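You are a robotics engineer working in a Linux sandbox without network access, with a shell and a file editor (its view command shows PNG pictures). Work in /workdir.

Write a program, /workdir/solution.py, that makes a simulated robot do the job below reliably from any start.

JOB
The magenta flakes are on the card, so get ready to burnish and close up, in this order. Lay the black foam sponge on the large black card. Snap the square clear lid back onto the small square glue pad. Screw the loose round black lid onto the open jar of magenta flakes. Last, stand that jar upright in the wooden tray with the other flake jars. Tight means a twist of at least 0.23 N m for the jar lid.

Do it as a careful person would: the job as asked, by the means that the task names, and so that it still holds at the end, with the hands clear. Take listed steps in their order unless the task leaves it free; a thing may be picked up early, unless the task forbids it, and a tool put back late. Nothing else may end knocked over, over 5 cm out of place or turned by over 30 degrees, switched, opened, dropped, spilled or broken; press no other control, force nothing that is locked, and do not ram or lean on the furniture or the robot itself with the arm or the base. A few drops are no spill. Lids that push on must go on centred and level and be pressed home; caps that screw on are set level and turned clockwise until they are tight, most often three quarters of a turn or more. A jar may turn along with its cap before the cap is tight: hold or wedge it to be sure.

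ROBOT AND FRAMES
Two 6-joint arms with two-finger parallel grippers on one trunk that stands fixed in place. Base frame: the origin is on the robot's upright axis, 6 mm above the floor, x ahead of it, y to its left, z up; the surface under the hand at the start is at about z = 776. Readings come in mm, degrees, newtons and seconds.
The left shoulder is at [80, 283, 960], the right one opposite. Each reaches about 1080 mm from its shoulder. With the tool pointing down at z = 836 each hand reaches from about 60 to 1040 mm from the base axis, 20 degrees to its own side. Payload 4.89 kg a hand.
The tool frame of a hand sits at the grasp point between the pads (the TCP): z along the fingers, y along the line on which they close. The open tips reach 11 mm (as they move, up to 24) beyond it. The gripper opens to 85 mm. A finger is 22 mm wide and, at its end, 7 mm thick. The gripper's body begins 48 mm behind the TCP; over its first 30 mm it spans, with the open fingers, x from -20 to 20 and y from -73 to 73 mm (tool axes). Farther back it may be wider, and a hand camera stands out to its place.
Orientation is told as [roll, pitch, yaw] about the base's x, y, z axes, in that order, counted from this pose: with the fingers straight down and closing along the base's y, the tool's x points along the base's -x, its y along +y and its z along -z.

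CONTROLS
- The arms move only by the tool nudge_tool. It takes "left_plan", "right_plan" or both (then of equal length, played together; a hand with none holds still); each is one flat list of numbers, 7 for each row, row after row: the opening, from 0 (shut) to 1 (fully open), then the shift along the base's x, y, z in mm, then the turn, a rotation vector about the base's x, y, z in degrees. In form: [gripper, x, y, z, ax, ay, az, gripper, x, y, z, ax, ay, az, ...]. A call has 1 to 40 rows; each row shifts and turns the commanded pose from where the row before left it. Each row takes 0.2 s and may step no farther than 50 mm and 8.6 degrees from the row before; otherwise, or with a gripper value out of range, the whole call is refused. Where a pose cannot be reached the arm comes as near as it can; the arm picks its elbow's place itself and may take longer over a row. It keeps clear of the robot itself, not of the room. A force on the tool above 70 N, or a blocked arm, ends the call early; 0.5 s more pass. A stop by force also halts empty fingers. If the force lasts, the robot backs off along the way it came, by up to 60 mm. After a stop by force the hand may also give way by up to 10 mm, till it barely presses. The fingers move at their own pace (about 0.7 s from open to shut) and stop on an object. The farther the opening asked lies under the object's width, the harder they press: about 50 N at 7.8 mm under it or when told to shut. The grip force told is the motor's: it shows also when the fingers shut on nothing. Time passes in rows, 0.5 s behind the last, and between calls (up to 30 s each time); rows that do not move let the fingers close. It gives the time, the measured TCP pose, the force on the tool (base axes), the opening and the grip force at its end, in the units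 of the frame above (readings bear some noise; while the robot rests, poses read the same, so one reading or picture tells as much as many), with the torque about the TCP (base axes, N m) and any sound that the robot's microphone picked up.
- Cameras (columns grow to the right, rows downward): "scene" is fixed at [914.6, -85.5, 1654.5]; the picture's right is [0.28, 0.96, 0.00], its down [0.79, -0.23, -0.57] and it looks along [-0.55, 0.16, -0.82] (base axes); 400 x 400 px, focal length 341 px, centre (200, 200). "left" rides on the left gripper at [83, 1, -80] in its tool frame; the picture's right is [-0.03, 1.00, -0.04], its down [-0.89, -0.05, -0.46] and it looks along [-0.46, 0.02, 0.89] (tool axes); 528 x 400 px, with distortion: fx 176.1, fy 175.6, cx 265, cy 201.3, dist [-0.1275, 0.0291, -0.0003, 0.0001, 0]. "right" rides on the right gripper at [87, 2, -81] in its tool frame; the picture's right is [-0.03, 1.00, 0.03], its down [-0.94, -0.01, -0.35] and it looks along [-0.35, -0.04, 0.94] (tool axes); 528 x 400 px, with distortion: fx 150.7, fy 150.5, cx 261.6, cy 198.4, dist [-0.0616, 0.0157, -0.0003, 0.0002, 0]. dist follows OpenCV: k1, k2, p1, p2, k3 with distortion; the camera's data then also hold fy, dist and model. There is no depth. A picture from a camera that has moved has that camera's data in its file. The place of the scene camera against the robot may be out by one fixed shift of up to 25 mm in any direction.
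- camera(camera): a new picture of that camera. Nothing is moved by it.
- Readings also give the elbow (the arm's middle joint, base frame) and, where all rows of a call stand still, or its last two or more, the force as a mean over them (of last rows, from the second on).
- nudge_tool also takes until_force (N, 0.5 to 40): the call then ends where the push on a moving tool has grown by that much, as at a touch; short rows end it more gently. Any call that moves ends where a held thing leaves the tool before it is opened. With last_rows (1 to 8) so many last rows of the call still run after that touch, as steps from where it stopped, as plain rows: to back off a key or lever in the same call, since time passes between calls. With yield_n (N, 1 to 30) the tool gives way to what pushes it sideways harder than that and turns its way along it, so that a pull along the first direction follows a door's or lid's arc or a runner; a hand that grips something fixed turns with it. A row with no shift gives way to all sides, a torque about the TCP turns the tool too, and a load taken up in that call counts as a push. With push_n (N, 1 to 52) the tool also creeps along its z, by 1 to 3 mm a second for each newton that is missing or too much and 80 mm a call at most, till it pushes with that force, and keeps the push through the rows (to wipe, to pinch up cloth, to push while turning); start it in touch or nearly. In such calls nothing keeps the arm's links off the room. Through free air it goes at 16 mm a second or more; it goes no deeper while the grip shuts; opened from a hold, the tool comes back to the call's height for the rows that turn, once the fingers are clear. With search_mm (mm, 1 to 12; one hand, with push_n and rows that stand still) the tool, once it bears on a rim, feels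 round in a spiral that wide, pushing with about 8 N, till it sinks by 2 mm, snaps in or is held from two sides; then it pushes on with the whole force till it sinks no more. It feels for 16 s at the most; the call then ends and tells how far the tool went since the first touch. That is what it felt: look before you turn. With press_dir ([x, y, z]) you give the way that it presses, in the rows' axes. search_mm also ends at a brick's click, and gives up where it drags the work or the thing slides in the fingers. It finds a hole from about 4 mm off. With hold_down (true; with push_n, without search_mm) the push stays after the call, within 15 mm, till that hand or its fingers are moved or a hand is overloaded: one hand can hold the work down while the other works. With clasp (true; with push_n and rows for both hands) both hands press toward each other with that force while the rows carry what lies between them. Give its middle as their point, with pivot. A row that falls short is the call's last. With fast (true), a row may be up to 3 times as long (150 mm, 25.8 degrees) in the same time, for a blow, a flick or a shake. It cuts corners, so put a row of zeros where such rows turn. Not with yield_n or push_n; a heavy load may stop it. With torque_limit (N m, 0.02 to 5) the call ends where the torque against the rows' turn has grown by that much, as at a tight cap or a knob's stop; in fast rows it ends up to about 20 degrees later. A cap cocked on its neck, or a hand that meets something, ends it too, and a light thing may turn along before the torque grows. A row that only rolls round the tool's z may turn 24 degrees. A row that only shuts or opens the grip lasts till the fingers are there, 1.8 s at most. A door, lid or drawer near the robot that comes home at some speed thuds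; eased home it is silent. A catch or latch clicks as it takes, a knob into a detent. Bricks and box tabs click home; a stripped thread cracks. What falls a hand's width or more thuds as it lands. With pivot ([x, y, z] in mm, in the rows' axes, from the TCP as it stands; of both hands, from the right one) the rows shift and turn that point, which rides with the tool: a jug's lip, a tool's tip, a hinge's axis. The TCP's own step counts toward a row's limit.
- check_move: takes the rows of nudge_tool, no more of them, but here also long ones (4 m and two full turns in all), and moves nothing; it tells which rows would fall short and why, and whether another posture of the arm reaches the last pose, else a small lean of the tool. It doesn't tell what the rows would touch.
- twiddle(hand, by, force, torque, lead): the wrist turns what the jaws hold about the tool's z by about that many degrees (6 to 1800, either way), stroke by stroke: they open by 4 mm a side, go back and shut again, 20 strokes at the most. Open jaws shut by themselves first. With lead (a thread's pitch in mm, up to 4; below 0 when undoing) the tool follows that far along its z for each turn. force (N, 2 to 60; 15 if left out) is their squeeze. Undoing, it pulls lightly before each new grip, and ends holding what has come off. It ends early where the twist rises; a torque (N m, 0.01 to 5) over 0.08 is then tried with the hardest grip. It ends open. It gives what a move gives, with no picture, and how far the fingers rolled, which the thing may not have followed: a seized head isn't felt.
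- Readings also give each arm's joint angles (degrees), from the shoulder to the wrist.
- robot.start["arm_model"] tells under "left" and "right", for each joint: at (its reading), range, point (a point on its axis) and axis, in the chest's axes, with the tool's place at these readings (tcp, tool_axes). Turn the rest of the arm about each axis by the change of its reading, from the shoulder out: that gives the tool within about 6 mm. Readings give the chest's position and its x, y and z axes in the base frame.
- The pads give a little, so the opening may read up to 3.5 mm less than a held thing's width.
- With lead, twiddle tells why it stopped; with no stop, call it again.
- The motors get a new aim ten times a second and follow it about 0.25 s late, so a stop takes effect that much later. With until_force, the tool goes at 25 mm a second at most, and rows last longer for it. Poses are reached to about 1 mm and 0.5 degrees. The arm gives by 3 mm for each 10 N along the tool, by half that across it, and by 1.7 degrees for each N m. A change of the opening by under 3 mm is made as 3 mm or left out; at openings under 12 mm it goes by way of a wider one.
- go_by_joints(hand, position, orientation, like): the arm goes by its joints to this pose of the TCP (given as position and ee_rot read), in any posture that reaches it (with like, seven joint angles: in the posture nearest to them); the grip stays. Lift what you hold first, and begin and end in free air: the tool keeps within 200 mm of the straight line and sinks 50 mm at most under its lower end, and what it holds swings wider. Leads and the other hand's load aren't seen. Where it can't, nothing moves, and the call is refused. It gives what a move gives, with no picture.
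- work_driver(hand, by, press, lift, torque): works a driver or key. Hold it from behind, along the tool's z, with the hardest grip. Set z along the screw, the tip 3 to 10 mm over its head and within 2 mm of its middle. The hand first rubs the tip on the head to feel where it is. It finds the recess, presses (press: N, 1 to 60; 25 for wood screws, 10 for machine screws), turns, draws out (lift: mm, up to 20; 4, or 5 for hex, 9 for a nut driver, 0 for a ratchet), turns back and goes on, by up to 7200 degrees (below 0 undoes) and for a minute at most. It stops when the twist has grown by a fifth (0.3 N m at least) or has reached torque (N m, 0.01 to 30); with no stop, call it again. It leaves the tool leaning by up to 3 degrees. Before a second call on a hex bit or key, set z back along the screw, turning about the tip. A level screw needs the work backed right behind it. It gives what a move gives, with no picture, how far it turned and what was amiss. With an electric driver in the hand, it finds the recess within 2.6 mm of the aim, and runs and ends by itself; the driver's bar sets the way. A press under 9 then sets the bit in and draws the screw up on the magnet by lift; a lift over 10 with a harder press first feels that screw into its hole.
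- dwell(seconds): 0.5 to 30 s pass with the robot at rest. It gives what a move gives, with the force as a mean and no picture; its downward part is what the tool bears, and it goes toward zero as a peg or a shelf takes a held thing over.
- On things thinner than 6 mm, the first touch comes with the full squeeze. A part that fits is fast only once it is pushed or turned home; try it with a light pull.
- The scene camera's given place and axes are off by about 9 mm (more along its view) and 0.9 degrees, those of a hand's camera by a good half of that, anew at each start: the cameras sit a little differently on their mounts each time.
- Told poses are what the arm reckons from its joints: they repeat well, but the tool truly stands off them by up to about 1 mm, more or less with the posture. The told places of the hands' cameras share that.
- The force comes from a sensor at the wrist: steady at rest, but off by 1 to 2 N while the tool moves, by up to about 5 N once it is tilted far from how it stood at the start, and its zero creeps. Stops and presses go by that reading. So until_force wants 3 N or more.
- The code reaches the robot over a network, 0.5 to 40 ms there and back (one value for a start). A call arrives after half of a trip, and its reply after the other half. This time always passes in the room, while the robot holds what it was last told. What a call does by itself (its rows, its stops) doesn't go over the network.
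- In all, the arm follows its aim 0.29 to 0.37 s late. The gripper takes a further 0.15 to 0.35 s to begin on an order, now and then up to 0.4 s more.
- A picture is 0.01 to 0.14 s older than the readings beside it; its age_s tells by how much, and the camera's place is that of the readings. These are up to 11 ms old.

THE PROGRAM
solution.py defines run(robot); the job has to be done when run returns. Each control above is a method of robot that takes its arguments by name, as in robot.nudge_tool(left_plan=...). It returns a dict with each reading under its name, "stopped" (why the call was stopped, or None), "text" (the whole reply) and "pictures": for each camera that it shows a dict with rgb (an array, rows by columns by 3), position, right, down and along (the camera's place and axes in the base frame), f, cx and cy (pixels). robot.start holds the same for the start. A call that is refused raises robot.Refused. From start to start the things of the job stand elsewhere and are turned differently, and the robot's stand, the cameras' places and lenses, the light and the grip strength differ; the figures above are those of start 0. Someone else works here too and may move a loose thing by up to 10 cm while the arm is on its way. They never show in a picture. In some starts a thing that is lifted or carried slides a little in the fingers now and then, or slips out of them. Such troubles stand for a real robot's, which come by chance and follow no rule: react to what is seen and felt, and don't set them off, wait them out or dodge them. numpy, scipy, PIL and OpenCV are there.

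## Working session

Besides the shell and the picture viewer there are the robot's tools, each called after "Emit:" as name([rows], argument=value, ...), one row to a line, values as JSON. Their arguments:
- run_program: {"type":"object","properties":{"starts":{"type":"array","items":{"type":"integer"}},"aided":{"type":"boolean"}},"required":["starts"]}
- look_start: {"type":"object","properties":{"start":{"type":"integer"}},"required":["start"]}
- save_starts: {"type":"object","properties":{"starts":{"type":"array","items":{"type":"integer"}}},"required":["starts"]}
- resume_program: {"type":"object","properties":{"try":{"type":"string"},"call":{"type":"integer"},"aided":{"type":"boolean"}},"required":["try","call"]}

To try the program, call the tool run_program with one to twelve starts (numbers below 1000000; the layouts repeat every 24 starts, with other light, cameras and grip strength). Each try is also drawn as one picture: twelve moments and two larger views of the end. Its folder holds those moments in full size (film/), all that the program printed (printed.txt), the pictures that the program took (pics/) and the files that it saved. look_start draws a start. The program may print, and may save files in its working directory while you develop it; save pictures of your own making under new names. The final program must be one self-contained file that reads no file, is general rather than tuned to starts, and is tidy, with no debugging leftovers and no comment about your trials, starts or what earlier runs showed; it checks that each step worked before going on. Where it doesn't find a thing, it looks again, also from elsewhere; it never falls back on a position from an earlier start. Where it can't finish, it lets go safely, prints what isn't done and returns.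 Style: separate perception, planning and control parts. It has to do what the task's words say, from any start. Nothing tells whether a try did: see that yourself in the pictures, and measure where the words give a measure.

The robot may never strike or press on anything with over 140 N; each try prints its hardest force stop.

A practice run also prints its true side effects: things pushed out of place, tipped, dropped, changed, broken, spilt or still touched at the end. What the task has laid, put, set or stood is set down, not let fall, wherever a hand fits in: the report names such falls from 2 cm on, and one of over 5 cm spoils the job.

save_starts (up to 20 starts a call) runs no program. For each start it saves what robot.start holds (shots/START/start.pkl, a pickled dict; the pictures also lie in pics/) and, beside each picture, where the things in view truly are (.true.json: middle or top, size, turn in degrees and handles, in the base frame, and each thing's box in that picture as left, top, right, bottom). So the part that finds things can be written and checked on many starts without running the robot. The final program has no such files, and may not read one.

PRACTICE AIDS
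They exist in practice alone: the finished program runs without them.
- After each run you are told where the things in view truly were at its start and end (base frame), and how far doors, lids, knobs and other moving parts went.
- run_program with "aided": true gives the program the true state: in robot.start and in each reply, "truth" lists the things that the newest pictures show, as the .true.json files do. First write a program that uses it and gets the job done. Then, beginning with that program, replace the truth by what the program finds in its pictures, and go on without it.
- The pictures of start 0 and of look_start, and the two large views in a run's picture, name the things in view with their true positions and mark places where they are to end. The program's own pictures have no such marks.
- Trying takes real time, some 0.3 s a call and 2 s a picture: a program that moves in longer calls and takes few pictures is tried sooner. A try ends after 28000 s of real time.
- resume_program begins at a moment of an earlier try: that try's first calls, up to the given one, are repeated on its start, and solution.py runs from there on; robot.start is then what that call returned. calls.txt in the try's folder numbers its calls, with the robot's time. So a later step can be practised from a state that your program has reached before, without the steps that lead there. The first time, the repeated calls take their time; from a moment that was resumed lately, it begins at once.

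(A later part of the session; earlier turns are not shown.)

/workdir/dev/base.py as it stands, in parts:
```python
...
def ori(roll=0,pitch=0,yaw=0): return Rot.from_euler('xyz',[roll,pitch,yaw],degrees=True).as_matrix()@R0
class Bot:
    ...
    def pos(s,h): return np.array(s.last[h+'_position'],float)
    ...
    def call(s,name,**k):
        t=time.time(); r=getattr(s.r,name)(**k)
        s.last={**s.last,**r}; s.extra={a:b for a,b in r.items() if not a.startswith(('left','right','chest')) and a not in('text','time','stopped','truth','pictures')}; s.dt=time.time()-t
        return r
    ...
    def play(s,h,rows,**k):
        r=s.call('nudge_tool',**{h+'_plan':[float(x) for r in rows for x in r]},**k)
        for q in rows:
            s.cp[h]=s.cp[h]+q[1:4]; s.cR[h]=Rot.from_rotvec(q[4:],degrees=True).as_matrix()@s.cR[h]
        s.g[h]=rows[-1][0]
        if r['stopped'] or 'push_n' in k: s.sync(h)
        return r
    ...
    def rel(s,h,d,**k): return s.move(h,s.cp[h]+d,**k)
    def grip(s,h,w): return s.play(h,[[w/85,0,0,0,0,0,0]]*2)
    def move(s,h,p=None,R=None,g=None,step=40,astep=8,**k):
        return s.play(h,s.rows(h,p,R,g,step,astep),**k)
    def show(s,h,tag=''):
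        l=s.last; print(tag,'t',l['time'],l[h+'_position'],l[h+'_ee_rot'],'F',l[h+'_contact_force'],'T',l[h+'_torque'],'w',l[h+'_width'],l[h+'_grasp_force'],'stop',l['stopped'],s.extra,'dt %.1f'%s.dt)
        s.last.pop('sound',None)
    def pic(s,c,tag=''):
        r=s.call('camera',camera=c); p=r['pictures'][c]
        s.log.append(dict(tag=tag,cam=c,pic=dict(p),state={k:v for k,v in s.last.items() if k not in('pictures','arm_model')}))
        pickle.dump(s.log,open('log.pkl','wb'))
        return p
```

Emit:
run_program(starts=[19], aided=true)

```text
start 19: the program ran to its end; ended at 93 s after 76 calls; force stops 0; side effects: none; picture: runs/003_start19/film.png
truly, at the start (base frame, mm): burnishing sponge middle [841.0, 282.0, 805.0]; large black card middle [731.0, -22.0, 792.0], its own corners [[600.0, 99.0, 792.0], [650.0, -182.0, 792.0], [863.0, -144.0, 793.0], [812.0, 138.0, 792.0]], 100% lying open; mini stamp pad middle [416.0, -181.0, 797.0], turned 129.0 degrees; magenta flake jar middle [450.0, 50.0, 803.0], turned -107.0 degrees; wooden jar tray top [493.0, 224.0, 793.0], turned -66.0 degrees; glue pen middle [720.0, -278.0, 798.0], turned -89.0 degrees; ring stamp middle [664.0, 303.0, 814.0], turned -62.0 degrees; jar lid middle [517.0, 235.0, 817.0], turned -83.0 degrees; pad lid middle [506.0, -283.0, 796.0], turned -131.0 degrees; jar lid middle [496.0, 283.0, 817.0], turned -108.0 degrees; silver flake jar middle [517.0, 235.0, 807.0], turned -83.0 degrees; pen cap middle [768.0, -278.0, 798.0], turned -89.0 degrees; soft mop brush middle [588.0, 384.0, 798.0], turned -2.0 degrees; wooden jar tray middle [493.0, 224.0, 798.0], turned -66.0 degrees; jar lid middle [447.0, 261.0, 817.0], turned -33.0 degrees; jar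 lid middle [488.0, -58.0, 795.0], turned -84.0 degrees
truly, at the end (base frame, mm): burnishing sponge middle [731.0, -23.0, 805.0]; large black card middle [731.0, -22.0, 792.0], its own corners [[600.0, 99.0, 792.0], [650.0, -182.0, 792.0], [863.0, -144.0, 793.0], [812.0, 138.0, 792.0]], 100% lying open; mini stamp pad middle [417.0, -181.0, 797.0], turned 129.0 degrees; magenta flake jar middle [450.0, 50.0, 803.0], turned -107.0 degrees; wooden jar tray top [493.0, 224.0, 793.0], turned -66.0 degrees; pad lid middle [417.0, -181.0, 801.0], turned -141.0 degrees; jar lid middle [488.0, -58.0, 795.0], turned -84.0 degrees; ring stamp middle [664.0, 303.0, 814.0], turned -62.0 degrees; soft mop brush middle [588.0, 384.0, 798.0], turned -2.0 degrees; jar lid middle [496.0, 283.0, 817.0], turned -108.0 degrees; jar lid middle [517.0, 235.0, 817.0], turned -83.0 degrees; jar lid middle [447.0, 261.0, 817.0], turned -33.0 degrees; heart stamp middle [664.0, 440.0, 814.0], turned -133.0 degrees; wooden jar tray middle [493.0, 224.0, 798.0], turned -66.0 degrees; star stamp middle [713.0, 409.0, 814.0], turned -31.0 degrees; jar lid middle [690.0, 521.0, 813.0], turned -108.0 degrees
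truly, parts that move: box dust tab turns from 95 (shut) to 0 (open) degrees: 0 at the start, 0 to 0 on the way, 0 at the end; box flap turns from 0 (shut) to 150 (open) degrees: 88 at the start, 88 to 88 on the way, 88 at the end; window box lid turns from 0 (shut) to 170 (open) degrees: -0 at the start, -0 to -0 on the way, -0 at the end
82.6 [416.4, -180.7, 823.7] [0.0, 0.1, -50.8] F [-0.2, -0.1, 0.7] T [0.0, -0.01, 0.0] w 34.8 23.6 stop stopped in row 16 (right hand): the force on the tool changed by as much as was asked; the commanded pose now lies on the row's line, as far along as the tool got {'stopped in row 16 (right hand)': "the force on the tool changed by as much as was asked; the commanded pose now lies on the row's line, as far along as the tool got"} dt 4.1
   TRUE {'name': 'mini stamp pad', 'centre': [417.0, -181.0, 797.0], 'size': [35.0, 35.0, 15.0], 'yaw': 129.0, 'tilt': 0, 'foot_top_z': [789.0, 804.0]}
   TRUE {'name': 'pad lid', 'centre': [417.0, -181.0, 803.0], 'size': [35.0, 35.0, 12.0], 'yaw': -141.0, 'tilt': 0, 'foot_top_z': [796.0, 809.0]}
press t 83.5 [416.5, -180.6, 823.6] [0.0, 0.1, -50.8] F [-0.6, -0.3, 6.0] T [-0.02, 0.05, 0.0] w 34.8 23.4 stop None {} dt 1.0
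press t 84.3 [416.5, -180.4, 823.5] [0.1, 0.0, -50.8] F [-0.4, -1.3, 10.6] T [-0.07, 0.02, 0.0] w 34.8 24.0 stop None {} dt 1.1
press t 85.2 [416.7, -180.5, 823.4] [0.2, 0.1, -50.8] F [-1.7, 0.5, 15.9] T [-0.02, 0.06, 0.01] w 34.8 23.4 stop None {} dt 1.1
press t 86.0 [416.8, -180.3, 823.3] [0.2, -0.1, -50.8] F [-2.1, -2.1, 21.3] T [-0.1, 0.03, 0.01] w 34.8 23.5 stop None {} dt 1.1
press t 86.9 [416.6, -180.4, 822.2] [0.2, 0.0, -50.8] F [-3.1, -1.4, 25.0] T [-0.1, 0.03, 0.0] w 34.8 23.9 stop None {'heard': 'snap'} dt 1.0
press t 87.7 [416.8, -180.1, 822.2] [0.1, -0.1, -50.8] F [-3.7, -3.2, 30.2] T [-0.12, 0.11, -0.01] w 34.8 23.7 stop None {} dt 1.0
press t 88.6 [417.0, -180.0, 822.1] [0.3, 0.0, -50.8] F [-3.7, -1.2, 34.7] T [-0.11, 0.1, 0.01] w 34.8 23.6 stop None {} dt 1.1
press t 89.4 [417.2, -179.8, 821.1] [0.3, -0.1, -50.8] F [-4.3, -1.4, 38.1] T [-0.11, 0.07, 0.0] w 34.8 24.7 stop None {} dt 1.1
   TRUE {'name': 'mini stamp pad', 'centre': [418.0, -181.0, 797.0], 'size': [35.0, 35.0, 15.0], 'yaw': 129.0, 'tilt': 0, 'foot_top_z': [789.0, 804.0]}
   TRUE {'name': 'pad lid', 'centre': [418.0, -181.0, 801.0], 'size': [35.0, 35.0, 12.0], 'yaw': -141.0, 'tilt': 0, 'foot_top_z': [795.0, 808.0]}
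 t 90.3 [417.0, -180.0, 821.0] [0.2, 0.1, -50.8] F [1.5, 0.9, 5.6] T [-0.03, -0.07, 0.01] w 34.8 23.2 stop None {} dt 1.3
   TRUE {'name': 'mini stamp pad', 'centre': [417.0, -181.0, 797.0], 'size': [35.0, 35.0, 15.0], 'yaw': 129.0, 'tilt': 0, 'foot_top_z': [789.0, 804.0]}
   TRUE {'name': 'pad lid', 'centre': [417.0, -181.0, 801.0], 'size': [35.0, 35.0, 12.0], 'yaw': -141.0, 'tilt': 0, 'foot_top_z': [795.0, 808.0]}
```

```bash
cd /workdir; d=$(ls -d runs/* | tail -1); echo $d; cat $d/printed.txt | cut -c1-330
```

```text
runs/003_start19
 t 1.9 [499.8, -190.4, 849.3] [0.0, -0.1, 0.0] F [0.5, 0.1, 0.9] T [-0.02, 0.08, 0.01] w 85.2 0.0 stop None {} dt 1.2
pre t 3.7 [500.0, -190.3, 821.6] [0.0, 0.0, 0.0] F [0.1, -0.2, 1.0] T [0.01, 0.0, 0.0] w 85.2 0.1 stop None {} dt 0.7
touch 85 t 7.7 [500.0, -190.1, 800.0] [0.0, 0.0, 0.0] F [-0.1, -0.3, 1.2] T [0.02, -0.05, 0.02] w 85.2 0.3 stop stopped in row 17 (right hand): the force on the tool changed by as much as was asked; the commanded pose now lies on the row's line, as far along as the tool got {'stopped in row 17 (right hand)': "the force on the to
  still t 8.9 [500.0, -190.1, 800.0] [0.0, 0.0, 0.0] F [-0.2, -0.3, 1.0] T [0.04, -0.03, 0.01] w 85.2 0.3 stop None {} dt 1.0
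  -2 t 9.8 [500.0, -190.0, 800.0] [0.0, 0.0, 0.0] F [-1.2, -0.3, 6.0] T [-0.02, 0.01, 0.03] w 85.2 0.8 stop None {} dt 0.7
  +12 t 10.6 [499.8, -190.2, 810.5] [0.0, 0.0, 0.0] F [-0.1, -0.3, 0.2] T [0.03, -0.01, -0.02] w 85.2 0.0 stop None {} dt 0.6
[ 500.  -190.1  810. ]
pre t 13.1 [500.1, -189.1, 820.7] [0.0, 0.0, 0.0] F [-0.2, -0.3, 0.1] T [0.03, -0.02, -0.01] w 55.2 0.1 stop None {} dt 0.7
touch 55 t 15.6 [500.2, -189.0, 809.4] [0.0, 0.0, 0.0] F [-0.1, 0.2, 1.0] T [-0.01, -0.02, 0.0] w 55.2 0.0 stop stopped in row 10 (right hand): the force on the tool changed by as much as was asked; the commanded pose now lies on the row's line, as far along as the tool got {'stopped in row 10 (right hand)': "the force on the to
  still t 16.9 [500.2, -189.0, 809.4] [0.0, 0.0, 0.0] F [-0.1, 0.0, 0.4] T [0.0, -0.02, 0.0] w 55.2 0.0 stop None {} dt 1.0
  -2 t 17.7 [500.2, -189.0, 809.4] [0.0, 0.0, 0.0] F [-1.3, -0.1, 5.6] T [-0.04, 0.03, 0.01] w 55.2 0.9 stop None {} dt 0.8
  +12 t 18.6 [500.0, -189.3, 819.1] [0.0, 0.0, 0.0] F [-0.3, 0.2, 0.0] T [-0.03, -0.04, -0.02] w 55.2 0.1 stop None {} dt 0.7
[ 500.2 -189.   819.4]
pre t 21.0 [500.4, -190.6, 820.9] [0.0, 0.0, 0.0] F [0.1, -0.1, 0.1] T [0.01, 0.02, -0.02] w 42.3 0.1 stop None {} dt 0.8
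touch 42 t 23.3 [500.7, -190.6, 811.7] [0.0, 0.0, 0.0] F [0.1, -0.3, 1.0] T [0.02, -0.01, 0.01] w 42.3 0.1 stop stopped in row 9 (right hand): the force on the tool changed by as much as was asked; the commanded pose now lies on the row's line, as far along as the tool got {'stopped in row 9 (right hand)': "the force on the tool
  still t 24.6 [500.7, -190.6, 811.7] [0.0, 0.0, 0.0] F [-0.2, -0.1, 0.6] T [0.01, -0.04, 0.02] w 42.3 0.0 stop None {} dt 1.0
  -2 t 25.4 [500.7, -190.6, 811.7] [0.0, 0.0, 0.0] F [-1.4, -0.3, 5.8] T [-0.03, -0.01, 0.01] w 42.3 0.0 stop None {} dt 0.8
  +12 t 26.2 [499.7, -190.0, 821.5] [0.0, -0.1, 0.0] F [0.2, -0.3, 0.0] T [0.02, 0.02, -0.01] w 42.3 0.0 stop None {} dt 0.7
[ 500.7 -190.6  821.7]
pre t 28.7 [500.5, -190.4, 821.7] [0.0, -0.1, 0.0] F [0.2, 0.1, 0.3] T [-0.04, 0.04, -0.01] w 35.1 0.0 stop None {} dt 0.7
touch 35 t 30.9 [500.5, -190.9, 812.5] [0.0, 0.0, 0.0] F [-0.3, 0.2, 0.9] T [-0.02, -0.07, 0.01] w 35.1 0.0 stop stopped in row 8 (right hand): the force on the tool changed by as much as was asked; the commanded pose now lies on the row's line, as far along as the tool got {'stopped in row 8 (right hand)': "the force on the too
  still t 32.1 [500.6, -190.8, 812.5] [0.0, -0.1, 0.0] F [-0.3, 0.2, 0.7] T [-0.04, -0.05, 0.01] w 35.1 0.0 stop None {} dt 1.0
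  -2 t 33.0 [500.6, -190.8, 812.5] [0.0, 0.0, 0.0] F [-1.6, -0.3, 5.8] T [-0.02, -0.01, 0.01] w 35.1 0.2 stop None {} dt 0.7
  +12 t 33.8 [500.6, -190.7, 822.1] [0.0, 0.0, 0.0] F [-0.2, 0.2, -0.1] T [-0.04, -0.02, -0.02] w 35.1 0.0 stop None {} dt 0.7
[ 500.5 -190.9  822.5]
pre t 36.3 [500.1, -189.8, 821.7] [0.0, -0.1, 0.0] F [-0.2, -0.2, 0.6] T [0.03, -0.02, 0.0] w 20.4 0.0 stop None {} dt 0.7
touch 20 t 38.4 [500.2, -189.7, 813.6] [0.0, -0.1, 0.0] F [0.4, 0.0, 0.8] T [-0.01, 0.04, 0.0] w 20.4 0.1 stop stopped in row 8 (right hand): the force on the tool changed by as much as was asked; the commanded pose now lies on the row's line, as far along as the tool got {'stopped in row 8 (right hand)': "the force on the tool 
  still t 39.6 [500.2, -189.7, 813.6] [0.0, -0.1, 0.0] F [0.3, -0.1, 0.6] T [-0.01, 0.06, 0.0] w 20.4 0.1 stop None {} dt 1.0
  -2 t 40.5 [500.2, -189.7, 813.6] [0.0, -0.1, 0.0] F [-1.0, -0.4, 5.6] T [-0.01, 0.09, 0.0] w 20.4 0.3 stop None {} dt 0.6
  +12 t 41.3 [500.1, -189.5, 823.1] [0.0, -0.1, 0.0] F [-0.7, -0.1, -0.4] T [0.01, -0.11, -0.03] w 20.4 0.0 stop None {} dt 0.6
[ 500.2 -189.7  823.6]
pre t 43.8 [499.7, -190.4, 821.9] [0.0, -0.1, 0.0] F [0.0, 0.2, 0.4] T [-0.03, -0.01, -0.01] w 0.0 30.2 stop None {} dt 1.0
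touch 0 t 45.9 [499.7, -190.3, 813.2] [0.0, -0.1, 0.0] F [-0.2, 0.7, 0.9] T [-0.07, -0.05, -0.01] w 0.0 29.9 stop stopped in row 8 (right hand): the force on the tool changed by as much as was asked; the commanded pose now lies on the row's line, as far along as the tool got {'stopped in row 8 (right hand)': "the force on the to
  still t 47.2 [499.7, -190.3, 813.2] [0.0, -0.1, 0.0] F [-0.1, 0.4, 0.4] T [-0.07, -0.02, -0.01] w 0.0 29.4 stop None {} dt 1.1
  -2 t 48.0 [499.8, -190.3, 813.2] [0.0, -0.1, 0.0] F [-1.4, -0.1, 5.6] T [-0.07, 0.05, 0.0] w 0.0 29.1 stop None {} dt 0.8
  +12 t 48.9 [500.1, -190.5, 823.3] [0.0, -0.1, 0.0] F [0.0, -0.1, 0.3] T [0.01, 0.0, -0.02] w 0.0 30.1 stop None {} dt 0.9
[ 499.7 -190.3  823.2]
 t 52.4 [841.4, 282.3, 889.2] [-0.2, -0.1, -48.9] F [-1.6, 0.2, 0.7] T [-0.03, -0.23, 0.01] w 32.4 0.0 stop None {} dt 2.1
down t 55.2 [841.4, 282.2, 834.8] [0.0, -0.2, -48.7] F [-1.1, 0.6, 0.3] T [-0.08, -0.18, 0.02] w 32.4 0.1 stop None {} dt 2.5
grip t 56.9 [841.5, 282.2, 834.9] [0.0, -0.2, -48.7] F [-0.7, 0.3, 0.6] T [-0.04, -0.12, 0.02] w 8.4 2.1 stop None {} dt 5.1
lift t 58.4 [841.4, 282.2, 874.1] [0.0, -0.2, -48.7] F [-0.1, 0.3, 0.4] T [-0.03, -0.02, 0.0] w 8.4 2.2 stop None {} dt 6.0
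   TRUE {'name': 'burnishing sponge', 'centre': [841.0, 281.0, 844.0], 'corners': [[863.0, 268.0, 850.0], [831.0, 305.0, 850.0], [819.0, 295.0, 850.0], [851.0, 258.0, 851.0]], 'top_z': 857.0}
   TRUE {'name': 'blister tray', 'centre': [834.0, 278.0, 800.0], 'size': [76.0, 150.0, 18.0], 'yaw': -72.0, 'tilt': 0, 'foot_top_z': [791.0, 809.0]}
 t 60.9 [731.6, -22.4, 873.8] [0.0, -0.1, -48.7] F [-0.5, 0.3, 0.1] T [-0.03, -0.09, 0.01] w 8.4 2.2 stop None {} dt 8.5
set t 66.1 [730.9, -22.4, 829.5] [-0.1, -0.2, -48.7] F [-1.1, 0.3, 2.6] T [-0.05, -0.18, 0.0] w 8.4 2.8 stop None {} dt 25.8
   TRUE {'name': 'burnishing sponge', 'centre': [730.0, -23.0, 803.0], 'corners': [[753.0, -37.0, 799.0], [720.0, 1.0, 803.0], [708.0, -9.0, 804.0], [741.0, -47.0, 798.0]], 'top_z': 816.0}
   TRUE {'name': 'burnishing sponge', 'centre': [731.0, -23.0, 805.0], 'corners': [[753.0, -37.0, 800.0], [721.0, 1.0, 805.0], [709.0, -10.0, 806.0], [741.0, -47.0, 799.0]], 'top_z': 817.0}
grip t 76.0 [505.7, -282.6, 816.6] [-0.1, 0.2, -40.8] F [0.1, -0.1, 0.5] T [0.0, 0.0, 0.0] w 34.8 23.2 stop None {} dt 1.4
lift t 77.3 [505.6, -282.6, 846.8] [-0.1, 0.2, -40.8] F [-0.4, -0.1, -0.4] T [0.01, -0.06, -0.02] w 34.8 23.0 stop None {} dt 1.3
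   TRUE {'name': 'pad lid', 'centre': [506.0, -283.0, 826.0], 'size': [35.0, 35.0, 12.0], 'yaw': -131.0, 'tilt': 0, 'foot_top_z': [820.0, 832.0]}
   TRUE {'name': 'mini stamp pad', 'centre': [416.0, -181.0, 797.0], 'size': [35.0, 35.0, 15.0], 'yaw': 129.0, 'tilt': 0, 'foot_top_z': [789.0, 804.0]}
   TRUE {'name': 'pad lid', 'centre': [416.0, -181.0, 816.0], 'size': [35.0, 35.0, 12.0], 'yaw': -141.0, 'tilt': 0, 'foot_top_z': [810.0, 823.0]}
touch t 82.6 [416.4, -180.7, 823.7] [0.0, 0.1, -50.8] F [-0.2, -0.1, 0.7] T [0.0, -0.01, 0.0] w 34.8 23.6 stop stopped in row 16 (right hand): the force on the tool changed by as much as was asked; the commanded pose now lies on the row's line, as far along as the tool got {'stopped in row 16 (right hand)': "the force on the too
   TRUE {'name': 'mini stamp pad', 'centre': [417.0, -181.0, 797.0], 'size': [35.0, 35.0, 15.0], 'yaw': 129.0, 'tilt': 0, 'foot_top_z': [789.0, 804.0]}
   TRUE {'name': 'pad lid', 'centre': [417.0, -181.0, 803.0], 'size': [35.0, 35.0, 12.0], 'yaw': -141.0, 'tilt': 0, 'foot_top_z': [796.0, 809.0]}
press t 83.5 [416.5, -180.6, 823.6] [0.0, 0.1, -50.8] F [-0.6, -0.3, 6.0] T [-0.02, 0.05, 0.0] w 34.8 23.4 stop None {} dt 1.0
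press t 84.3 [416.5, -180.4, 823.5] [0.1, 0.0, -50.8] F [-0.4, -1.3, 10.6] T [-0.07, 0.02, 0.0] w 34.8 24.0 stop None {} dt 1.1
press t 85.2 [416.7, -180.5, 823.4] [0.2, 0.1, -50.8] F [-1.7, 0.5, 15.9] T [-0.02, 0.06, 0.01] w 34.8 23.4 stop None {} dt 1.1
press t 86.0 [416.8, -180.3, 823.3] [0.2, -0.1, -50.8] F [-2.1, -2.1, 21.3] T [-0.1, 0.03, 0.01] w 34.8 23.5 stop None {} dt 1.1
press t 86.9 [416.6, -180.4, 822.2] [0.2, 0.0, -50.8] F [-3.1, -1.4, 25.0] T [-0.1, 0.03, 0.0] w 34.8 23.9 stop None {'heard': 'snap'} dt 1.0
press t 87.7 [416.8, -180.1, 822.2] [0.1, -0.1, -50.8] F [-3.7, -3.2, 30.2] T [-0.12, 0.11, -0.01] w 34.8 23.7 stop None {} dt 1.0
press t 88.6 [417.0, -180.0, 822.1] [0.3, 0.0, -50.8] F [-3.7, -1.2, 34.7] T [-0.11, 0.1, 0.01] w 34.8 23.6 stop None {} dt 1.1
press t 89.4 [417.2, -179.8, 821.1] [0.3, -0.1, -50.8] F [-4.3, -1.4, 38.1] T [-0.11, 0.07, 0.0] w 34.8 24.7 stop None {} dt 1.1
   TRUE {'name': 'mini stamp pad', 'centre': [418.0, -181.0, 797.0], 'size': [35.0, 35.0, 15.0], 'yaw': 129.0, 'tilt': 0, 'foot_top_z': [789.0, 804.0]}
   TRUE {'name': 'pad lid', 'centre': [418.0, -181.0, 801.0], 'size': [35.0, 35.0, 12.0], 'yaw': -141.0, 'tilt': 0, 'foot_top_z': [795.0, 808.0]}
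 t 90.3 [417.0, -180.0, 821.0] [0.2, 0.1, -50.8] F [1.5, 0.9, 5.6] T [-0.03, -0.07, 0.01] w 34.8 23.2 stop None {} dt 1.3
   TRUE {'name': 'mini stamp pad', 'centre': [417.0, -181.0, 797.0], 'size': [35.0, 35.0, 15.0], 'yaw': 129.0, 'tilt': 0, 'foot_top_z': [789.0, 804.0]}
   TRUE {'name': 'pad lid', 'centre': [417.0, -181.0, 801.0], 'size': [35.0, 35.0, 12.0], 'yaw': -141.0, 'tilt': 0, 'foot_top_z': [795.0, 808.0]}
```

```bash
cd /workdir; python3 - <<'EOF'
s=open('dev/base.py').read()
s=s.replace("'stop',l['stopped'],","'stop',(l['stopped'] or '')[:90],").replace("startswith(('left','right','chest'))","startswith(('left','right','chest','stopped'))")
s+='''
def tr(b,names,near=None):
    for t in b.last['truth']:
        if t['name'] in names and 'centre' in t and (near is None or np.hypot(*(np.array(t['centre'][:2])-near[:2]))<40): print('   TRUE',t['name'],t['centre'],t.get('yaw'),t.get('tilt'),t.get('foot_top_z'))
'''
open('dev/base.py','w').write(s)
EOF
cat dev/base.py > solution.py; cat >> solution.py <<'EOF'
def run(robot):
    b=Bot(robot); z=789; h='right'; N=['jar lid','magenta flake jar']
    b.move(h,[488,-58,z+80],ori(yaw=140),g=60/85); b.show(h)
    b.move(h,[488,-58,z+22.7+2],step=10); b.pic(h,'down')
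    b.grip(h,0); b.show(h,'grip'); b.pic(h,'grip')
    b.rel(h,[0,0,45],step=10); b.show(h,'lift'); b.pic(h,'lift'); tr(b,N,b.pos(h))
    b.move(h,[450,50,z+70]); b.rel(h,[0,0,-10]);b.pic(h,'over'); tr(b,N,b.pos(h))
    b.rel(h,[0,0,-22],step=1.5,until_force=4); b.show(h,'touch'); b.pic(h,'touch'); tr(b,N,b.pos(h))
    b.rel(h,[0,0,-4]); b.show(h,'press')
    for i in range(10):
        b.play(h,[[0,0,0,0,0,0,-7.5]]*4,torque_limit=0.3); b.show(h,'turn'); b.pic(h,'turn'); tr(b,N,b.pos(h))
    b.rel(h,[0,0,3]); b.grip(h,54); b.show(h,'open')
    b.play(h,[[54/85,0,0,0,0,0,20]]*15); b.grip(h,0); b.show(h,'regrip'); b.rel(h,[0,0,-4])
    for i in range(10):
        b.play(h,[[0,0,0,0,0,0,-5]]*6,torque_limit=0.4); b.show(h,'turn'); b.pic(h,'turn'); tr(b,N,b.pos(h))
        if i>=3: b.rel(h,[0,0,-2.5])
    b.rel(h,[0,0,30]); b.show(h,'lift'); b.pic(h,'lift'); tr(b,N,b.pos(h)); print(b.last['text'])
    b.rel(h,[0,0,-30],step=2,until_force=4); b.grip(h,60); b.rel(h,[0,0,30]);b.pic(h,'done'); tr(b,N,b.pos(h))
EOF
```

```text
(no output)
```

Emit:
run_program(starts=[19], aided=true)

```text
start 19: the program ran to its end; ended at 70 s after 71 calls; force stops 0; side effects: none; picture: runs/004_start19/film.png
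truly, at the start (base frame, mm): burnishing sponge middle [841.0, 282.0, 805.0]; large black card middle [731.0, -22.0, 792.0], its own corners [[600.0, 99.0, 792.0], [650.0, -182.0, 792.0], [863.0, -144.0, 793.0], [812.0, 138.0, 792.0]], 100% lying open; mini stamp pad middle [416.0, -181.0, 797.0], turned 129.0 degrees; magenta flake jar middle [450.0, 50.0, 803.0], turned -107.0 degrees; wooden jar tray top [493.0, 224.0, 793.0], turned -66.0 degrees; glue pen middle [720.0, -278.0, 798.0], turned -89.0 degrees; ring stamp middle [664.0, 303.0, 814.0], turned -62.0 degrees; jar lid middle [517.0, 235.0, 817.0], turned -83.0 degrees; pad lid middle [506.0, -283.0, 796.0], turned -131.0 degrees; jar lid middle [496.0, 283.0, 817.0], turned -108.0 degrees; silver flake jar middle [517.0, 235.0, 807.0], turned -83.0 degrees; pen cap middle [768.0, -278.0, 798.0], turned -89.0 degrees; soft mop brush middle [588.0, 384.0, 798.0], turned -2.0 degrees; wooden jar tray middle [493.0, 224.0, 798.0], turned -66.0 degrees; jar lid middle [447.0, 261.0, 817.0], turned -33.0 degrees; jar lid middle [488.0, -58.0, 795.0], turned -84.0 degrees
truly, at the end (base frame, mm): burnishing sponge middle [841.0, 282.0, 805.0]; large black card middle [731.0, -22.0, 792.0], its own corners [[600.0, 99.0, 792.0], [650.0, -182.0, 792.0], [863.0, -144.0, 793.0], [812.0, 138.0, 792.0]], 100% lying open; mini stamp pad middle [416.0, -181.0, 797.0], turned 129.0 degrees; magenta flake jar middle [451.0, 50.0, 803.0], turned 5.0 degrees; wooden jar tray top [493.0, 224.0, 793.0], turned -66.0 degrees; jar lid middle [451.0, 50.0, 813.0], turned 57.0 degrees; wooden jar tray middle [493.0, 224.0, 798.0], turned -66.0 degrees; jar lid middle [517.0, 235.0, 817.0], turned -83.0 degrees; silver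 flake jar middle [517.0, 235.0, 807.0], turned -83.0 degrees; jar lid middle [447.0, 261.0, 817.0], turned -33.0 degrees; green flake jar middle [447.0, 261.0, 807.0], turned -33.0 degrees; jar lid middle [496.0, 283.0, 817.0], turned -108.0 degrees; ring stamp middle [664.0, 303.0, 814.0], turned -62.0 degrees; soft mop brush middle [588.0, 384.0, 798.0], turned -2.0 degrees; paper sheet middle [749.0, 10.0, 792.0], its own corners [[616.0, 126.0, 792.0], [670.0, -148.0, 792.0], [881.0, -106.0, 792.0], [828.0, 168.0, 792.0]], 100% lying open; paper sheet middle [758.0, 10.0, 792.0], its own corners [[625.0, 127.0, 792.0], [679.0, -148.0, 792.0], [890.0, -106.0, 795.0], [837.0, 168.0, 792.0]], 100% lying open
ke jar [451.0, 49.0, 803.0] 37.0 0 [789.0, 817.0]
   TRUE jar lid [451.0, 49.0, 814.0] -62.0 0 [809.0, 820.0]
turn t 45.2 [450.6, 49.4, 833.3] [-0.3, -0.2, 72.3] F [0.7, -0.6, 9.0] T [0.0, 0.08, 0.02] w 41.7 39.9 stop  {} dt 5.0
   TRUE magenta flake jar [450.0, 49.0, 803.0] 24.0 0 [789.0, 817.0]
   TRUE jar lid [450.0, 49.0, 814.0] -92.0 0 [809.0, 820.0]
turn t 47.1 [451.1, 49.6, 833.2] [-0.2, -0.3, 42.3] F [-0.5, -0.1, 9.4] T [-0.02, 0.04, 0.0] w 41.7 39.3 stop  {} dt 5.0
   TRUE magenta flake jar [451.0, 49.0, 803.0] 10.0 0 [789.0, 817.0]
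   TRUE jar lid [451.0, 49.0, 814.0] -122.0 0 [809.0, 820.0]
turn t 49.8 [451.4, 49.7, 832.9] [-0.1, -0.2, 12.2] F [-1.4, 0.2, 14.1] T [-0.14, -0.06, 0.02] w 41.7 39.9 stop  {} dt 5.5
   TRUE magenta flake jar [451.0, 50.0, 803.0] 8.0 0 [789.0, 817.0]
   TRUE jar lid [451.0, 50.0, 814.0] -153.0 0 [808.0, 819.0]
turn t 52.5 [451.6, 49.9, 832.7] [0.0, -0.2, -17.7] F [-1.3, -2.3, 20.5] T [-0.16, -0.02, 0.04] w 41.7 39.4 stop  {} dt 5.2
   TRUE magenta flake jar [451.0, 50.0, 803.0] 8.0 0 [789.0, 817.0]
   TRUE jar lid [451.0, 50.0, 814.0] 177.0 0 [808.0, 819.0]
turn t 55.3 [451.6, 49.9, 832.5] [0.0, -0.1, -47.7] F [-2.2, -2.9, 25.5] T [-0.23, 0.04, 0.03] w 41.7 39.6 stop  {} dt 5.3
   TRUE magenta flake jar [451.0, 50.0, 803.0] 7.0 0 [789.0, 816.0]
   TRUE jar lid [451.0, 50.0, 813.0] 148.0 0 [808.0, 819.0]
turn t 58.0 [451.8, 50.0, 832.5] [0.1, 0.2, -77.7] F [-1.0, -1.1, 28.9] T [-0.13, 0.18, 0.04] w 41.7 39.3 stop  {} dt 5.8
   TRUE magenta flake jar [452.0, 50.0, 803.0] 7.0 0 [789.0, 817.0]
   TRUE jar lid [452.0, 50.0, 813.0] 118.0 0 [808.0, 819.0]
turn t 60.8 [451.8, 50.4, 832.3] [0.1, 0.3, -107.6] F [-2.0, -2.6, 34.2] T [-0.01, 0.19, 0.04] w 41.7 39.6 stop  {} dt 6.0
   TRUE magenta flake jar [452.0, 51.0, 803.0] 6.0 0 [789.0, 816.0]
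   TRUE jar lid [452.0, 51.0, 813.0] 88.0 0 [807.0, 819.0]
turn t 63.5 [452.2, 51.2, 831.7] [-0.1, 0.5, -137.6] F [-4.0, -3.8, 40.9] T [-0.14, 0.03, 0.04] w 41.7 39.1 stop  {} dt 5.8
   TRUE magenta flake jar [452.0, 51.0, 803.0] 6.0 0 [789.0, 816.0]
   TRUE jar lid [452.0, 51.0, 813.0] 58.0 0 [807.0, 818.0]
lift t 65.2 [450.5, 49.2, 841.7] [-0.4, -0.2, -137.7] F [0.0, 0.0, -0.2] T [-0.01, -0.01, -0.03] w 41.7 39.5 stop  {} dt 2.5
   TRUE magenta flake jar [450.0, 49.0, 813.0] 6.0 1 [799.0, 827.0]
   TRUE jar lid [451.0, 49.0, 823.0] 58.0 1 [817.0, 829.0]
taken
   TRUE magenta flake jar [451.0, 50.0, 803.0] 5.0 0 [789.0, 816.0]
   TRUE jar lid [451.0, 50.0, 813.0] 57.0 0 [807.0, 818.0]
```

```bash
cd /workdir; d=$(ls -d runs/* | tail -1); echo $d; cat $d/printed.txt | cut -c1-250
```

```text
runs/004_start19
 t 4.2 [487.5, -57.9, 869.6] [0.2, 0.2, 140.0] F [-0.3, -0.2, 0.4] T [0.04, -0.06, 0.0] w 60.3 0.1 stop  {} dt 4.6
grip t 8.2 [487.8, -57.9, 814.1] [0.1, 0.1, 139.9] F [-0.1, 0.3, 0.7] T [-0.06, -0.01, 0.0] w 42.0 39.7 stop  {} dt 2.7
lift t 9.9 [487.7, -57.9, 859.7] [0.1, 0.1, 139.9] F [-0.2, 0.0, 0.4] T [-0.01, -0.03, -0.02] w 42.0 39.1 stop  {} dt 2.7
   TRUE jar lid [488.0, -58.0, 840.0] -84.0 0 [835.0, 846.0]
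   TRUE magenta flake jar [450.0, 50.0, 803.0] -107.0 0 [789.0, 816.0]
   TRUE jar lid [449.0, 50.0, 831.0] -84.0 0 [825.0, 836.0]
touch t 15.3 [449.7, 50.4, 834.5] [0.1, 0.1, 139.9] F [0.4, -0.2, 0.9] T [0.05, 0.04, 0.01] w 42.0 39.0 stop stopped in row 14 (right hand): the force on the tool changed by as much as was asked; the {} dt 6.1
   TRUE magenta flake jar [450.0, 50.0, 803.0] -107.0 0 [789.0, 817.0]
   TRUE jar lid [450.0, 50.0, 815.0] -84.0 0 [810.0, 821.0]
press t 16.2 [449.9, 50.6, 834.4] [0.0, 0.2, 139.9] F [-0.8, -1.6, 9.8] T [0.04, 0.08, 0.01] w 42.0 40.3 stop  {} dt 2.4
turn t 17.6 [450.2, 50.6, 834.3] [-0.1, 0.1, 110.1] F [-1.2, -0.7, 9.5] T [-0.08, 0.06, 0.04] w 42.0 39.4 stop  {} dt 4.1
   TRUE magenta flake jar [450.0, 50.0, 803.0] -115.0 0 [789.0, 817.0]
   TRUE jar lid [450.0, 50.0, 815.0] -114.0 0 [809.0, 820.0]
turn t 19.1 [450.2, 50.7, 834.2] [-0.1, 0.1, 80.2] F [0.4, -1.3, 9.7] T [-0.08, 0.07, 0.04] w 42.0 40.2 stop  {} dt 4.2
   TRUE magenta flake jar [450.0, 50.0, 803.0] -123.0 0 [789.0, 817.0]
   TRUE jar lid [450.0, 50.0, 815.0] -144.0 0 [809.0, 820.0]
turn t 20.6 [450.2, 50.6, 833.9] [0.0, 0.0, 50.0] F [-0.5, -1.1, 10.1] T [-0.04, 0.12, 0.02] w 42.0 39.8 stop  {} dt 3.8
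   TRUE magenta flake jar [450.0, 50.0, 803.0] -130.0 0 [789.0, 816.0]
   TRUE jar lid [450.0, 50.0, 815.0] -174.0 0 [809.0, 820.0]
turn t 22.1 [449.7, 50.5, 833.8] [0.0, -0.1, 20.2] F [-1.1, -0.9, 7.9] T [-0.02, 0.04, 0.0] w 42.0 40.1 stop  {} dt 4.2
   TRUE magenta flake jar [450.0, 50.0, 803.0] -139.0 0 [789.0, 816.0]
   TRUE jar lid [450.0, 50.0, 814.0] 156.0 0 [809.0, 820.0]
turn t 23.6 [449.7, 50.3, 833.8] [0.1, -0.1, -9.9] F [0.8, 0.1, 7.3] T [0.03, 0.1, 0.01] w 42.0 38.9 stop  {} dt 4.0
   TRUE magenta flake jar [450.0, 50.0, 803.0] -168.0 0 [789.0, 817.0]
   TRUE jar lid [450.0, 50.0, 815.0] 126.0 0 [809.0, 820.0]
turn t 25.1 [449.8, 50.4, 833.8] [0.1, -0.1, -39.8] F [0.0, -1.0, 7.4] T [0.03, 0.05, 0.01] w 42.0 39.8 stop  {} dt 4.1
   TRUE magenta flake jar [450.0, 51.0, 803.0] 162.0 0 [789.0, 817.0]
   TRUE jar lid [450.0, 51.0, 815.0] 96.0 0 [809.0, 820.0]
turn t 26.6 [449.9, 50.5, 833.8] [0.1, 0.0, -69.7] F [0.0, 0.8, 7.2] T [-0.05, 0.01, -0.01] w 42.0 39.7 stop  {} dt 3.0
   TRUE magenta flake jar [450.0, 51.0, 803.0] 132.0 0 [789.0, 817.0]
   TRUE jar lid [450.0, 51.0, 815.0] 66.0 0 [809.0, 820.0]
turn t 28.1 [450.1, 50.6, 833.8] [0.1, 0.0, -99.7] F [-0.4, -0.7, 7.2] T [-0.03, 0.05, 0.03] w 42.0 39.5 stop  {} dt 2.8
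   TRUE magenta flake jar [450.0, 51.0, 803.0] 102.0 0 [789.0, 816.0]
   TRUE jar lid [450.0, 51.0, 815.0] 36.0 0 [809.0, 820.0]
turn t 29.6 [450.0, 49.9, 834.0] [0.1, 0.1, -129.9] F [0.1, 0.0, 7.5] T [-0.02, 0.03, 0.03] w 42.0 39.3 stop  {} dt 3.4
   TRUE magenta flake jar [450.0, 50.0, 803.0] 73.0 0 [789.0, 817.0]
   TRUE jar lid [450.0, 50.0, 815.0] 6.0 0 [809.0, 820.0]
turn t 30.7 [450.4, 49.4, 833.9] [0.0, 0.1, -137.8] F [-1.5, 0.7, 7.6] T [-0.04, -0.02, -0.01] w 42.0 39.5 stop  {} dt 1.4
   TRUE magenta flake jar [451.0, 49.0, 803.0] 65.0 0 [789.0, 817.0]
   TRUE jar lid [451.0, 49.0, 814.0] -2.0 0 [809.0, 820.0]
open t 33.0 [450.6, 49.4, 833.9] [-0.4, -0.1, -137.8] F [-0.7, 0.0, 0.3] T [-0.02, -0.12, 0.0] w 54.0 0.0 stop  {} dt 1.7
regrip t 38.7 [450.3, 48.7, 833.7] [-0.2, -0.2, 162.3] F [-0.4, 0.0, 0.3] T [-0.01, -0.06, -0.01] w 41.7 39.4 stop  {} dt 2.8
turn t 41.4 [450.7, 49.1, 833.6] [-0.4, -0.1, 132.3] F [0.5, -0.4, 9.3] T [-0.08, 0.07, 0.03] w 41.7 38.9 stop  {} dt 4.9
   TRUE magenta flake jar [451.0, 49.0, 803.0] 50.0 0 [789.0, 817.0]
   TRUE jar lid [451.0, 49.0, 814.0] -32.0 0 [809.0, 820.0]
turn t 43.3 [450.8, 49.5, 833.5] [-0.4, -0.2, 102.3] F [0.5, -1.0, 8.9] T [-0.04, 0.04, 0.03] w 41.7 39.5 stop  {} dt 5.1
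   TRUE magenta flake jar [451.0, 49.0, 803.0] 37.0 0 [789.0, 817.0]
   TRUE jar lid [451.0, 49.0, 814.0] -62.0 0 [809.0, 820.0]
turn t 45.2 [450.6, 49.4, 833.3] [-0.3, -0.2, 72.3] F [0.7, -0.6, 9.0] T [0.0, 0.08, 0.02] w 41.7 39.9 stop  {} dt 5.0
   TRUE magenta flake jar [450.0, 49.0, 803.0] 24.0 0 [789.0, 817.0]
   TRUE jar lid [450.0, 49.0, 814.0] -92.0 0 [809.0, 820.0]
turn t 47.1 [451.1, 49.6, 833.2] [-0.2, -0.3, 42.3] F [-0.5, -0.1, 9.4] T [-0.02, 0.04, 0.0] w 41.7 39.3 stop  {} dt 5.0
   TRUE magenta flake jar [451.0, 49.0, 803.0] 10.0 0 [789.0, 817.0]
   TRUE jar lid [451.0, 49.0, 814.0] -122.0 0 [809.0, 820.0]
turn t 49.8 [451.4, 49.7, 832.9] [-0.1, -0.2, 12.2] F [-1.4, 0.2, 14.1] T [-0.14, -0.06, 0.02] w 41.7 39.9 stop  {} dt 5.5
   TRUE magenta flake jar [451.0, 50.0, 803.0] 8.0 0 [789.0, 817.0]
   TRUE jar lid [451.0, 50.0, 814.0] -153.0 0 [808.0, 819.0]
turn t 52.5 [451.6, 49.9, 832.7] [0.0, -0.2, -17.7] F [-1.3, -2.3, 20.5] T [-0.16, -0.02, 0.04] w 41.7 39.4 stop  {} dt 5.2
   TRUE magenta flake jar [451.0, 50.0, 803.0] 8.0 0 [789.0, 817.0]
   TRUE jar lid [451.0, 50.0, 814.0] 177.0 0 [808.0, 819.0]
turn t 55.3 [451.6, 49.9, 832.5] [0.0, -0.1, -47.7] F [-2.2, -2.9, 25.5] T [-0.23, 0.04, 0.03] w 41.7 39.6 stop  {} dt 5.3
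   TRUE magenta flake jar [451.0, 50.0, 803.0] 7.0 0 [789.0, 816.0]
   TRUE jar lid [451.0, 50.0, 813.0] 148.0 0 [808.0, 819.0]
turn t 58.0 [451.8, 50.0, 832.5] [0.1, 0.2, -77.7] F [-1.0, -1.1, 28.9] T [-0.13, 0.18, 0.04] w 41.7 39.3 stop  {} dt 5.8
   TRUE magenta flake jar [452.0, 50.0, 803.0] 7.0 0 [789.0, 817.0]
   TRUE jar lid [452.0, 50.0, 813.0] 118.0 0 [808.0, 819.0]
turn t 60.8 [451.8, 50.4, 832.3] [0.1, 0.3, -107.6] F [-2.0, -2.6, 34.2] T [-0.01, 0.19, 0.04] w 41.7 39.6 stop  {} dt 6.0
   TRUE magenta flake jar [452.0, 51.0, 803.0] 6.0 0 [789.0, 816.0]
   TRUE jar lid [452.0, 51.0, 813.0] 88.0 0 [807.0, 819.0]
turn t 63.5 [452.2, 51.2, 831.7] [-0.1, 0.5, -137.6] F [-4.0, -3.8, 40.9] T [-0.14, 0.03, 0.04] w 41.7 39.1 stop  {} dt 5.8
   TRUE magenta flake jar [452.0, 51.0, 803.0] 6.0 0 [789.0, 816.0]
   TRUE jar lid [452.0, 51.0, 813.0] 58.0 0 [807.0, 818.0]
lift t 65.2 [450.5, 49.2, 841.7] [-0.4, -0.2, -137.7] F [0.0, 0.0, -0.2] T [-0.01, -0.01, -0.03] w 41.7 39.5 stop  {} dt 2.5
   TRUE magenta flake jar [450.0, 49.0, 813.0] 6.0 1 [799.0, 827.0]
   TRUE jar lid [451.0, 49.0, 823.0] 58.0 1 [817.0, 829.0]
taken
   TRUE magenta flake jar [451.0, 50.0, 803.0] 5.0 0 [789.0, 816.0]
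   TRUE jar lid [451.0, 50.0, 813.0] 57.0 0 [807.0, 818.0]
```

```bash
cd /workdir; tail -12 runs/004_start19/calls.txt; cat dev/base.py > solution.py; cat >> solution.py <<'EOF'
def run(robot):
    b=Bot(robot); z=789; h='right'; N=['jar lid','magenta flake jar']; b.dt=0; b.extra={}
    b.show(h)
    b.rel(h,[0,0,-15],step=2,until_force=4); b.show(h,'touch'); b.grip(h,54)
    b.play(h,[[54/85,0,0,0,0,0,20]]*14); b.grip(h,0); b.show(h,'regrip'); 
    b.rel(h,[0,0,-19],step=4); b.show(h,'press')
    for i in range(10):
        b.play(h,[[0,0,0,0,0,0,-3]]*4,torque_limit=0.4); b.show(h,'turn'); b.pic(h,'turn'); tr(b,N,b.pos(h))
    b.rel(h,[0,0,35]); b.show(h,'lift')
    b.rel(h,[160,110,0]); b.rel(h,[0,0,-20],step=2,until_force=4); b.show(h,'touch mat')
    b.rel(h,[0,0,-19],step=4); b.show(h,'press')
    for i in range(8):
        b.play(h,[[0,0,0,0,0,0,-3]]*4,torque_limit=0.4); b.show(h,'turn'); b.pic(h,'turn'); tr(b,N,b.pos(h))
    b.rel(h,[0,0,19]);b.grip(h,60); b.rel(h,[0,0,30])
EOF
```

```text
60 60.8 s nudge_tool
61 60.8 s camera
62 61.6 s nudge_tool
63 63.5 s nudge_tool
64 63.5 s camera
65 64.4 s nudge_tool
66 65.2 s nudge_tool
67 65.2 s camera
68 67.2 s nudge_tool
69 68.8 s nudge_tool
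70 69.7 s nudge_tool
71 69.7 s camera
```

Emit:
resume_program(try="004_start19", call=66, aided=true)

```text
start 19: the program ran to its end; ended at 113 s after 48 calls; force stops 0; side effects: the hand isn't clear of magenta jar/cap; picture: runs/005_start19/film.png
truly, at the start (base frame, mm): burnishing sponge middle [841.0, 282.0, 805.0]; large black card middle [731.0, -22.0, 792.0], its own corners [[600.0, 99.0, 792.0], [650.0, -182.0, 792.0], [863.0, -144.0, 793.0], [812.0, 138.0, 792.0]], 100% lying open; mini stamp pad middle [416.0, -181.0, 797.0], turned 129.0 degrees; magenta flake jar middle [450.0, 50.0, 803.0], turned -107.0 degrees; wooden jar tray top [493.0, 224.0, 793.0], turned -66.0 degrees; glue pen middle [720.0, -278.0, 798.0], turned -89.0 degrees; ring stamp middle [664.0, 303.0, 814.0], turned -62.0 degrees; jar lid middle [517.0, 235.0, 817.0], turned -83.0 degrees; pad lid middle [506.0, -283.0, 796.0], turned -131.0 degrees; jar lid middle [496.0, 283.0, 817.0], turned -108.0 degrees; silver flake jar middle [517.0, 235.0, 807.0], turned -83.0 degrees; pen cap middle [768.0, -278.0, 798.0], turned -89.0 degrees; soft mop brush middle [588.0, 384.0, 798.0], turned -2.0 degrees; wooden jar tray middle [493.0, 224.0, 798.0], turned -66.0 degrees; jar lid middle [447.0, 261.0, 817.0], turned -33.0 degrees; jar lid middle [488.0, -58.0, 795.0], turned -84.0 degrees
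truly, at the end (base frame, mm): burnishing sponge middle [841.0, 282.0, 805.0]; large black card middle [731.0, -22.0, 792.0], its own corners [[600.0, 99.0, 792.0], [650.0, -182.0, 792.0], [863.0, -144.0, 793.0], [812.0, 138.0, 792.0]], 100% lying open; mini stamp pad middle [416.0, -181.0, 797.0], turned 129.0 degrees; magenta flake jar middle [575.0, 135.0, 804.0], turned 162.0 degrees; wooden jar tray top [493.0, 224.0, 793.0], turned -66.0 degrees; jar lid middle [574.0, 135.0, 814.0], turned -157.0 degrees; jar lid middle [517.0, 235.0, 817.0], turned -83.0 degrees; silver flake jar middle [517.0, 235.0, 807.0], turned -83.0 degrees; wooden jar tray middle [493.0, 224.0, 798.0], turned -66.0 degrees; jar lid middle [496.0, 283.0, 817.0], turned -108.0 degrees; gold flake jar middle [496.0, 283.0, 807.0], turned -108.0 degrees; jar lid middle [447.0, 261.0, 817.0], turned -33.0 degrees; green flake jar middle [447.0, 261.0, 807.0], turned -33.0 degrees; ring stamp middle [664.0, 303.0, 814.0], turned -62.0 degrees; paper sheet middle [749.0, 10.0, 792.0], its own corners [[616.0, 126.0, 792.0], [670.0, -148.0, 792.0], [881.0, -106.0, 792.0], [828.0, 168.0, 792.0]], 100% lying open; paper sheet middle [758.0, 10.0, 792.0], its own corners [[625.0, 127.0, 792.0], [679.0, -148.0, 792.0], [890.0, -106.0, 795.0], [837.0, 168.0, 792.0]], 100% lying open
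8, 847.4] [-0.3, -0.1, 22.3] F [-0.1, -0.1, -0.1] T [0.01, -0.02, -0.02] w 42.0 39.6 stop  {} dt 2.7
touch mat t 96.3 [575.4, 134.8, 833.8] [-0.3, -0.2, 22.3] F [-0.2, -0.2, 0.9] T [0.04, -0.03, -0.01] w 42.0 39.6 stop stopped in row 10 (right hand): the force on the tool changed by as much as was asked; the {} dt 8.8
press t 97.9 [576.2, 136.2, 833.5] [-0.5, -1.1, 22.3] F [-5.7, -5.8, 37.2] T [-0.15, -0.08, -0.05] w 42.0 39.8 stop  {} dt 6.5
turn t 99.3 [577.2, 137.4, 832.4] [-0.1, -0.8, 10.4] F [-1.9, 0.3, 35.4] T [-0.14, -0.17, 0.09] w 42.0 39.8 stop  {} dt 6.3
   TRUE magenta flake jar [578.0, 137.0, 804.0] -114.0 5 [789.0, 820.0]
   TRUE jar lid [577.0, 137.0, 814.0] -73.0 5 [807.0, 822.0]
turn t 100.8 [577.4, 137.5, 832.4] [0.6, -0.7, -1.4] F [-1.8, -1.4, 34.3] T [0.28, 0.05, 0.12] w 42.0 39.7 stop  {} dt 6.1
   TRUE magenta flake jar [578.0, 138.0, 804.0] -126.0 5 [789.0, 820.0]
   TRUE jar lid [577.0, 137.0, 814.0] -85.0 5 [807.0, 821.0]
turn t 102.3 [576.9, 137.9, 832.4] [1.0, -0.4, -13.4] F [-3.5, 0.9, 34.0] T [0.4, -0.03, 0.17] w 42.0 39.7 stop  {} dt 6.4
   TRUE magenta flake jar [578.0, 138.0, 804.0] -138.0 5 [789.0, 820.0]
   TRUE jar lid [577.0, 138.0, 814.0] -97.0 5 [807.0, 822.0]
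turn t 103.8 [576.3, 137.9, 832.2] [1.0, -0.1, -25.6] F [-5.0, -0.3, 32.9] T [0.42, -0.04, 0.11] w 42.0 40.1 stop  {} dt 6.0
   TRUE magenta flake jar [577.0, 138.0, 804.0] -150.0 4 [789.0, 820.0]
   TRUE jar lid [576.0, 138.0, 814.0] -109.0 4 [807.0, 822.0]
turn t 105.3 [575.9, 137.9, 831.9] [1.2, 0.1, -37.4] F [-4.1, 0.8, 31.9] T [0.44, -0.09, 0.09] w 42.0 39.8 stop  {} dt 6.4
   TRUE magenta flake jar [577.0, 139.0, 804.0] -161.0 4 [789.0, 819.0]
   TRUE jar lid [576.0, 138.0, 814.0] -120.0 4 [807.0, 822.0]
turn t 106.8 [576.2, 138.1, 832.0] [1.3, 0.6, -49.6] F [-3.7, 1.4, 32.1] T [0.4, -0.15, 0.13] w 42.0 39.4 stop  {} dt 6.2
   TRUE magenta flake jar [577.0, 139.0, 804.0] -173.0 4 [790.0, 819.0]
   TRUE jar lid [576.0, 139.0, 814.0] -132.0 4 [807.0, 822.0]
turn t 108.3 [576.7, 137.9, 831.9] [1.1, 0.8, -61.3] F [-3.1, 1.6, 32.1] T [0.35, -0.17, 0.11] w 42.0 39.6 stop  {} dt 6.3
   TRUE magenta flake jar [577.0, 139.0, 804.0] 175.0 3 [790.0, 819.0]
   TRUE jar lid [577.0, 139.0, 814.0] -144.0 3 [807.0, 821.0]
turn t 109.8 [577.1, 137.9, 831.9] [1.0, 0.8, -73.6] F [-1.3, 1.4, 32.2] T [0.23, -0.24, 0.09] w 42.0 40.1 stop  {} dt 6.1
   TRUE magenta flake jar [578.0, 138.0, 805.0] 163.0 3 [790.0, 819.0]
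   TRUE jar lid [577.0, 138.0, 814.0] -156.0 3 [808.0, 821.0]
```

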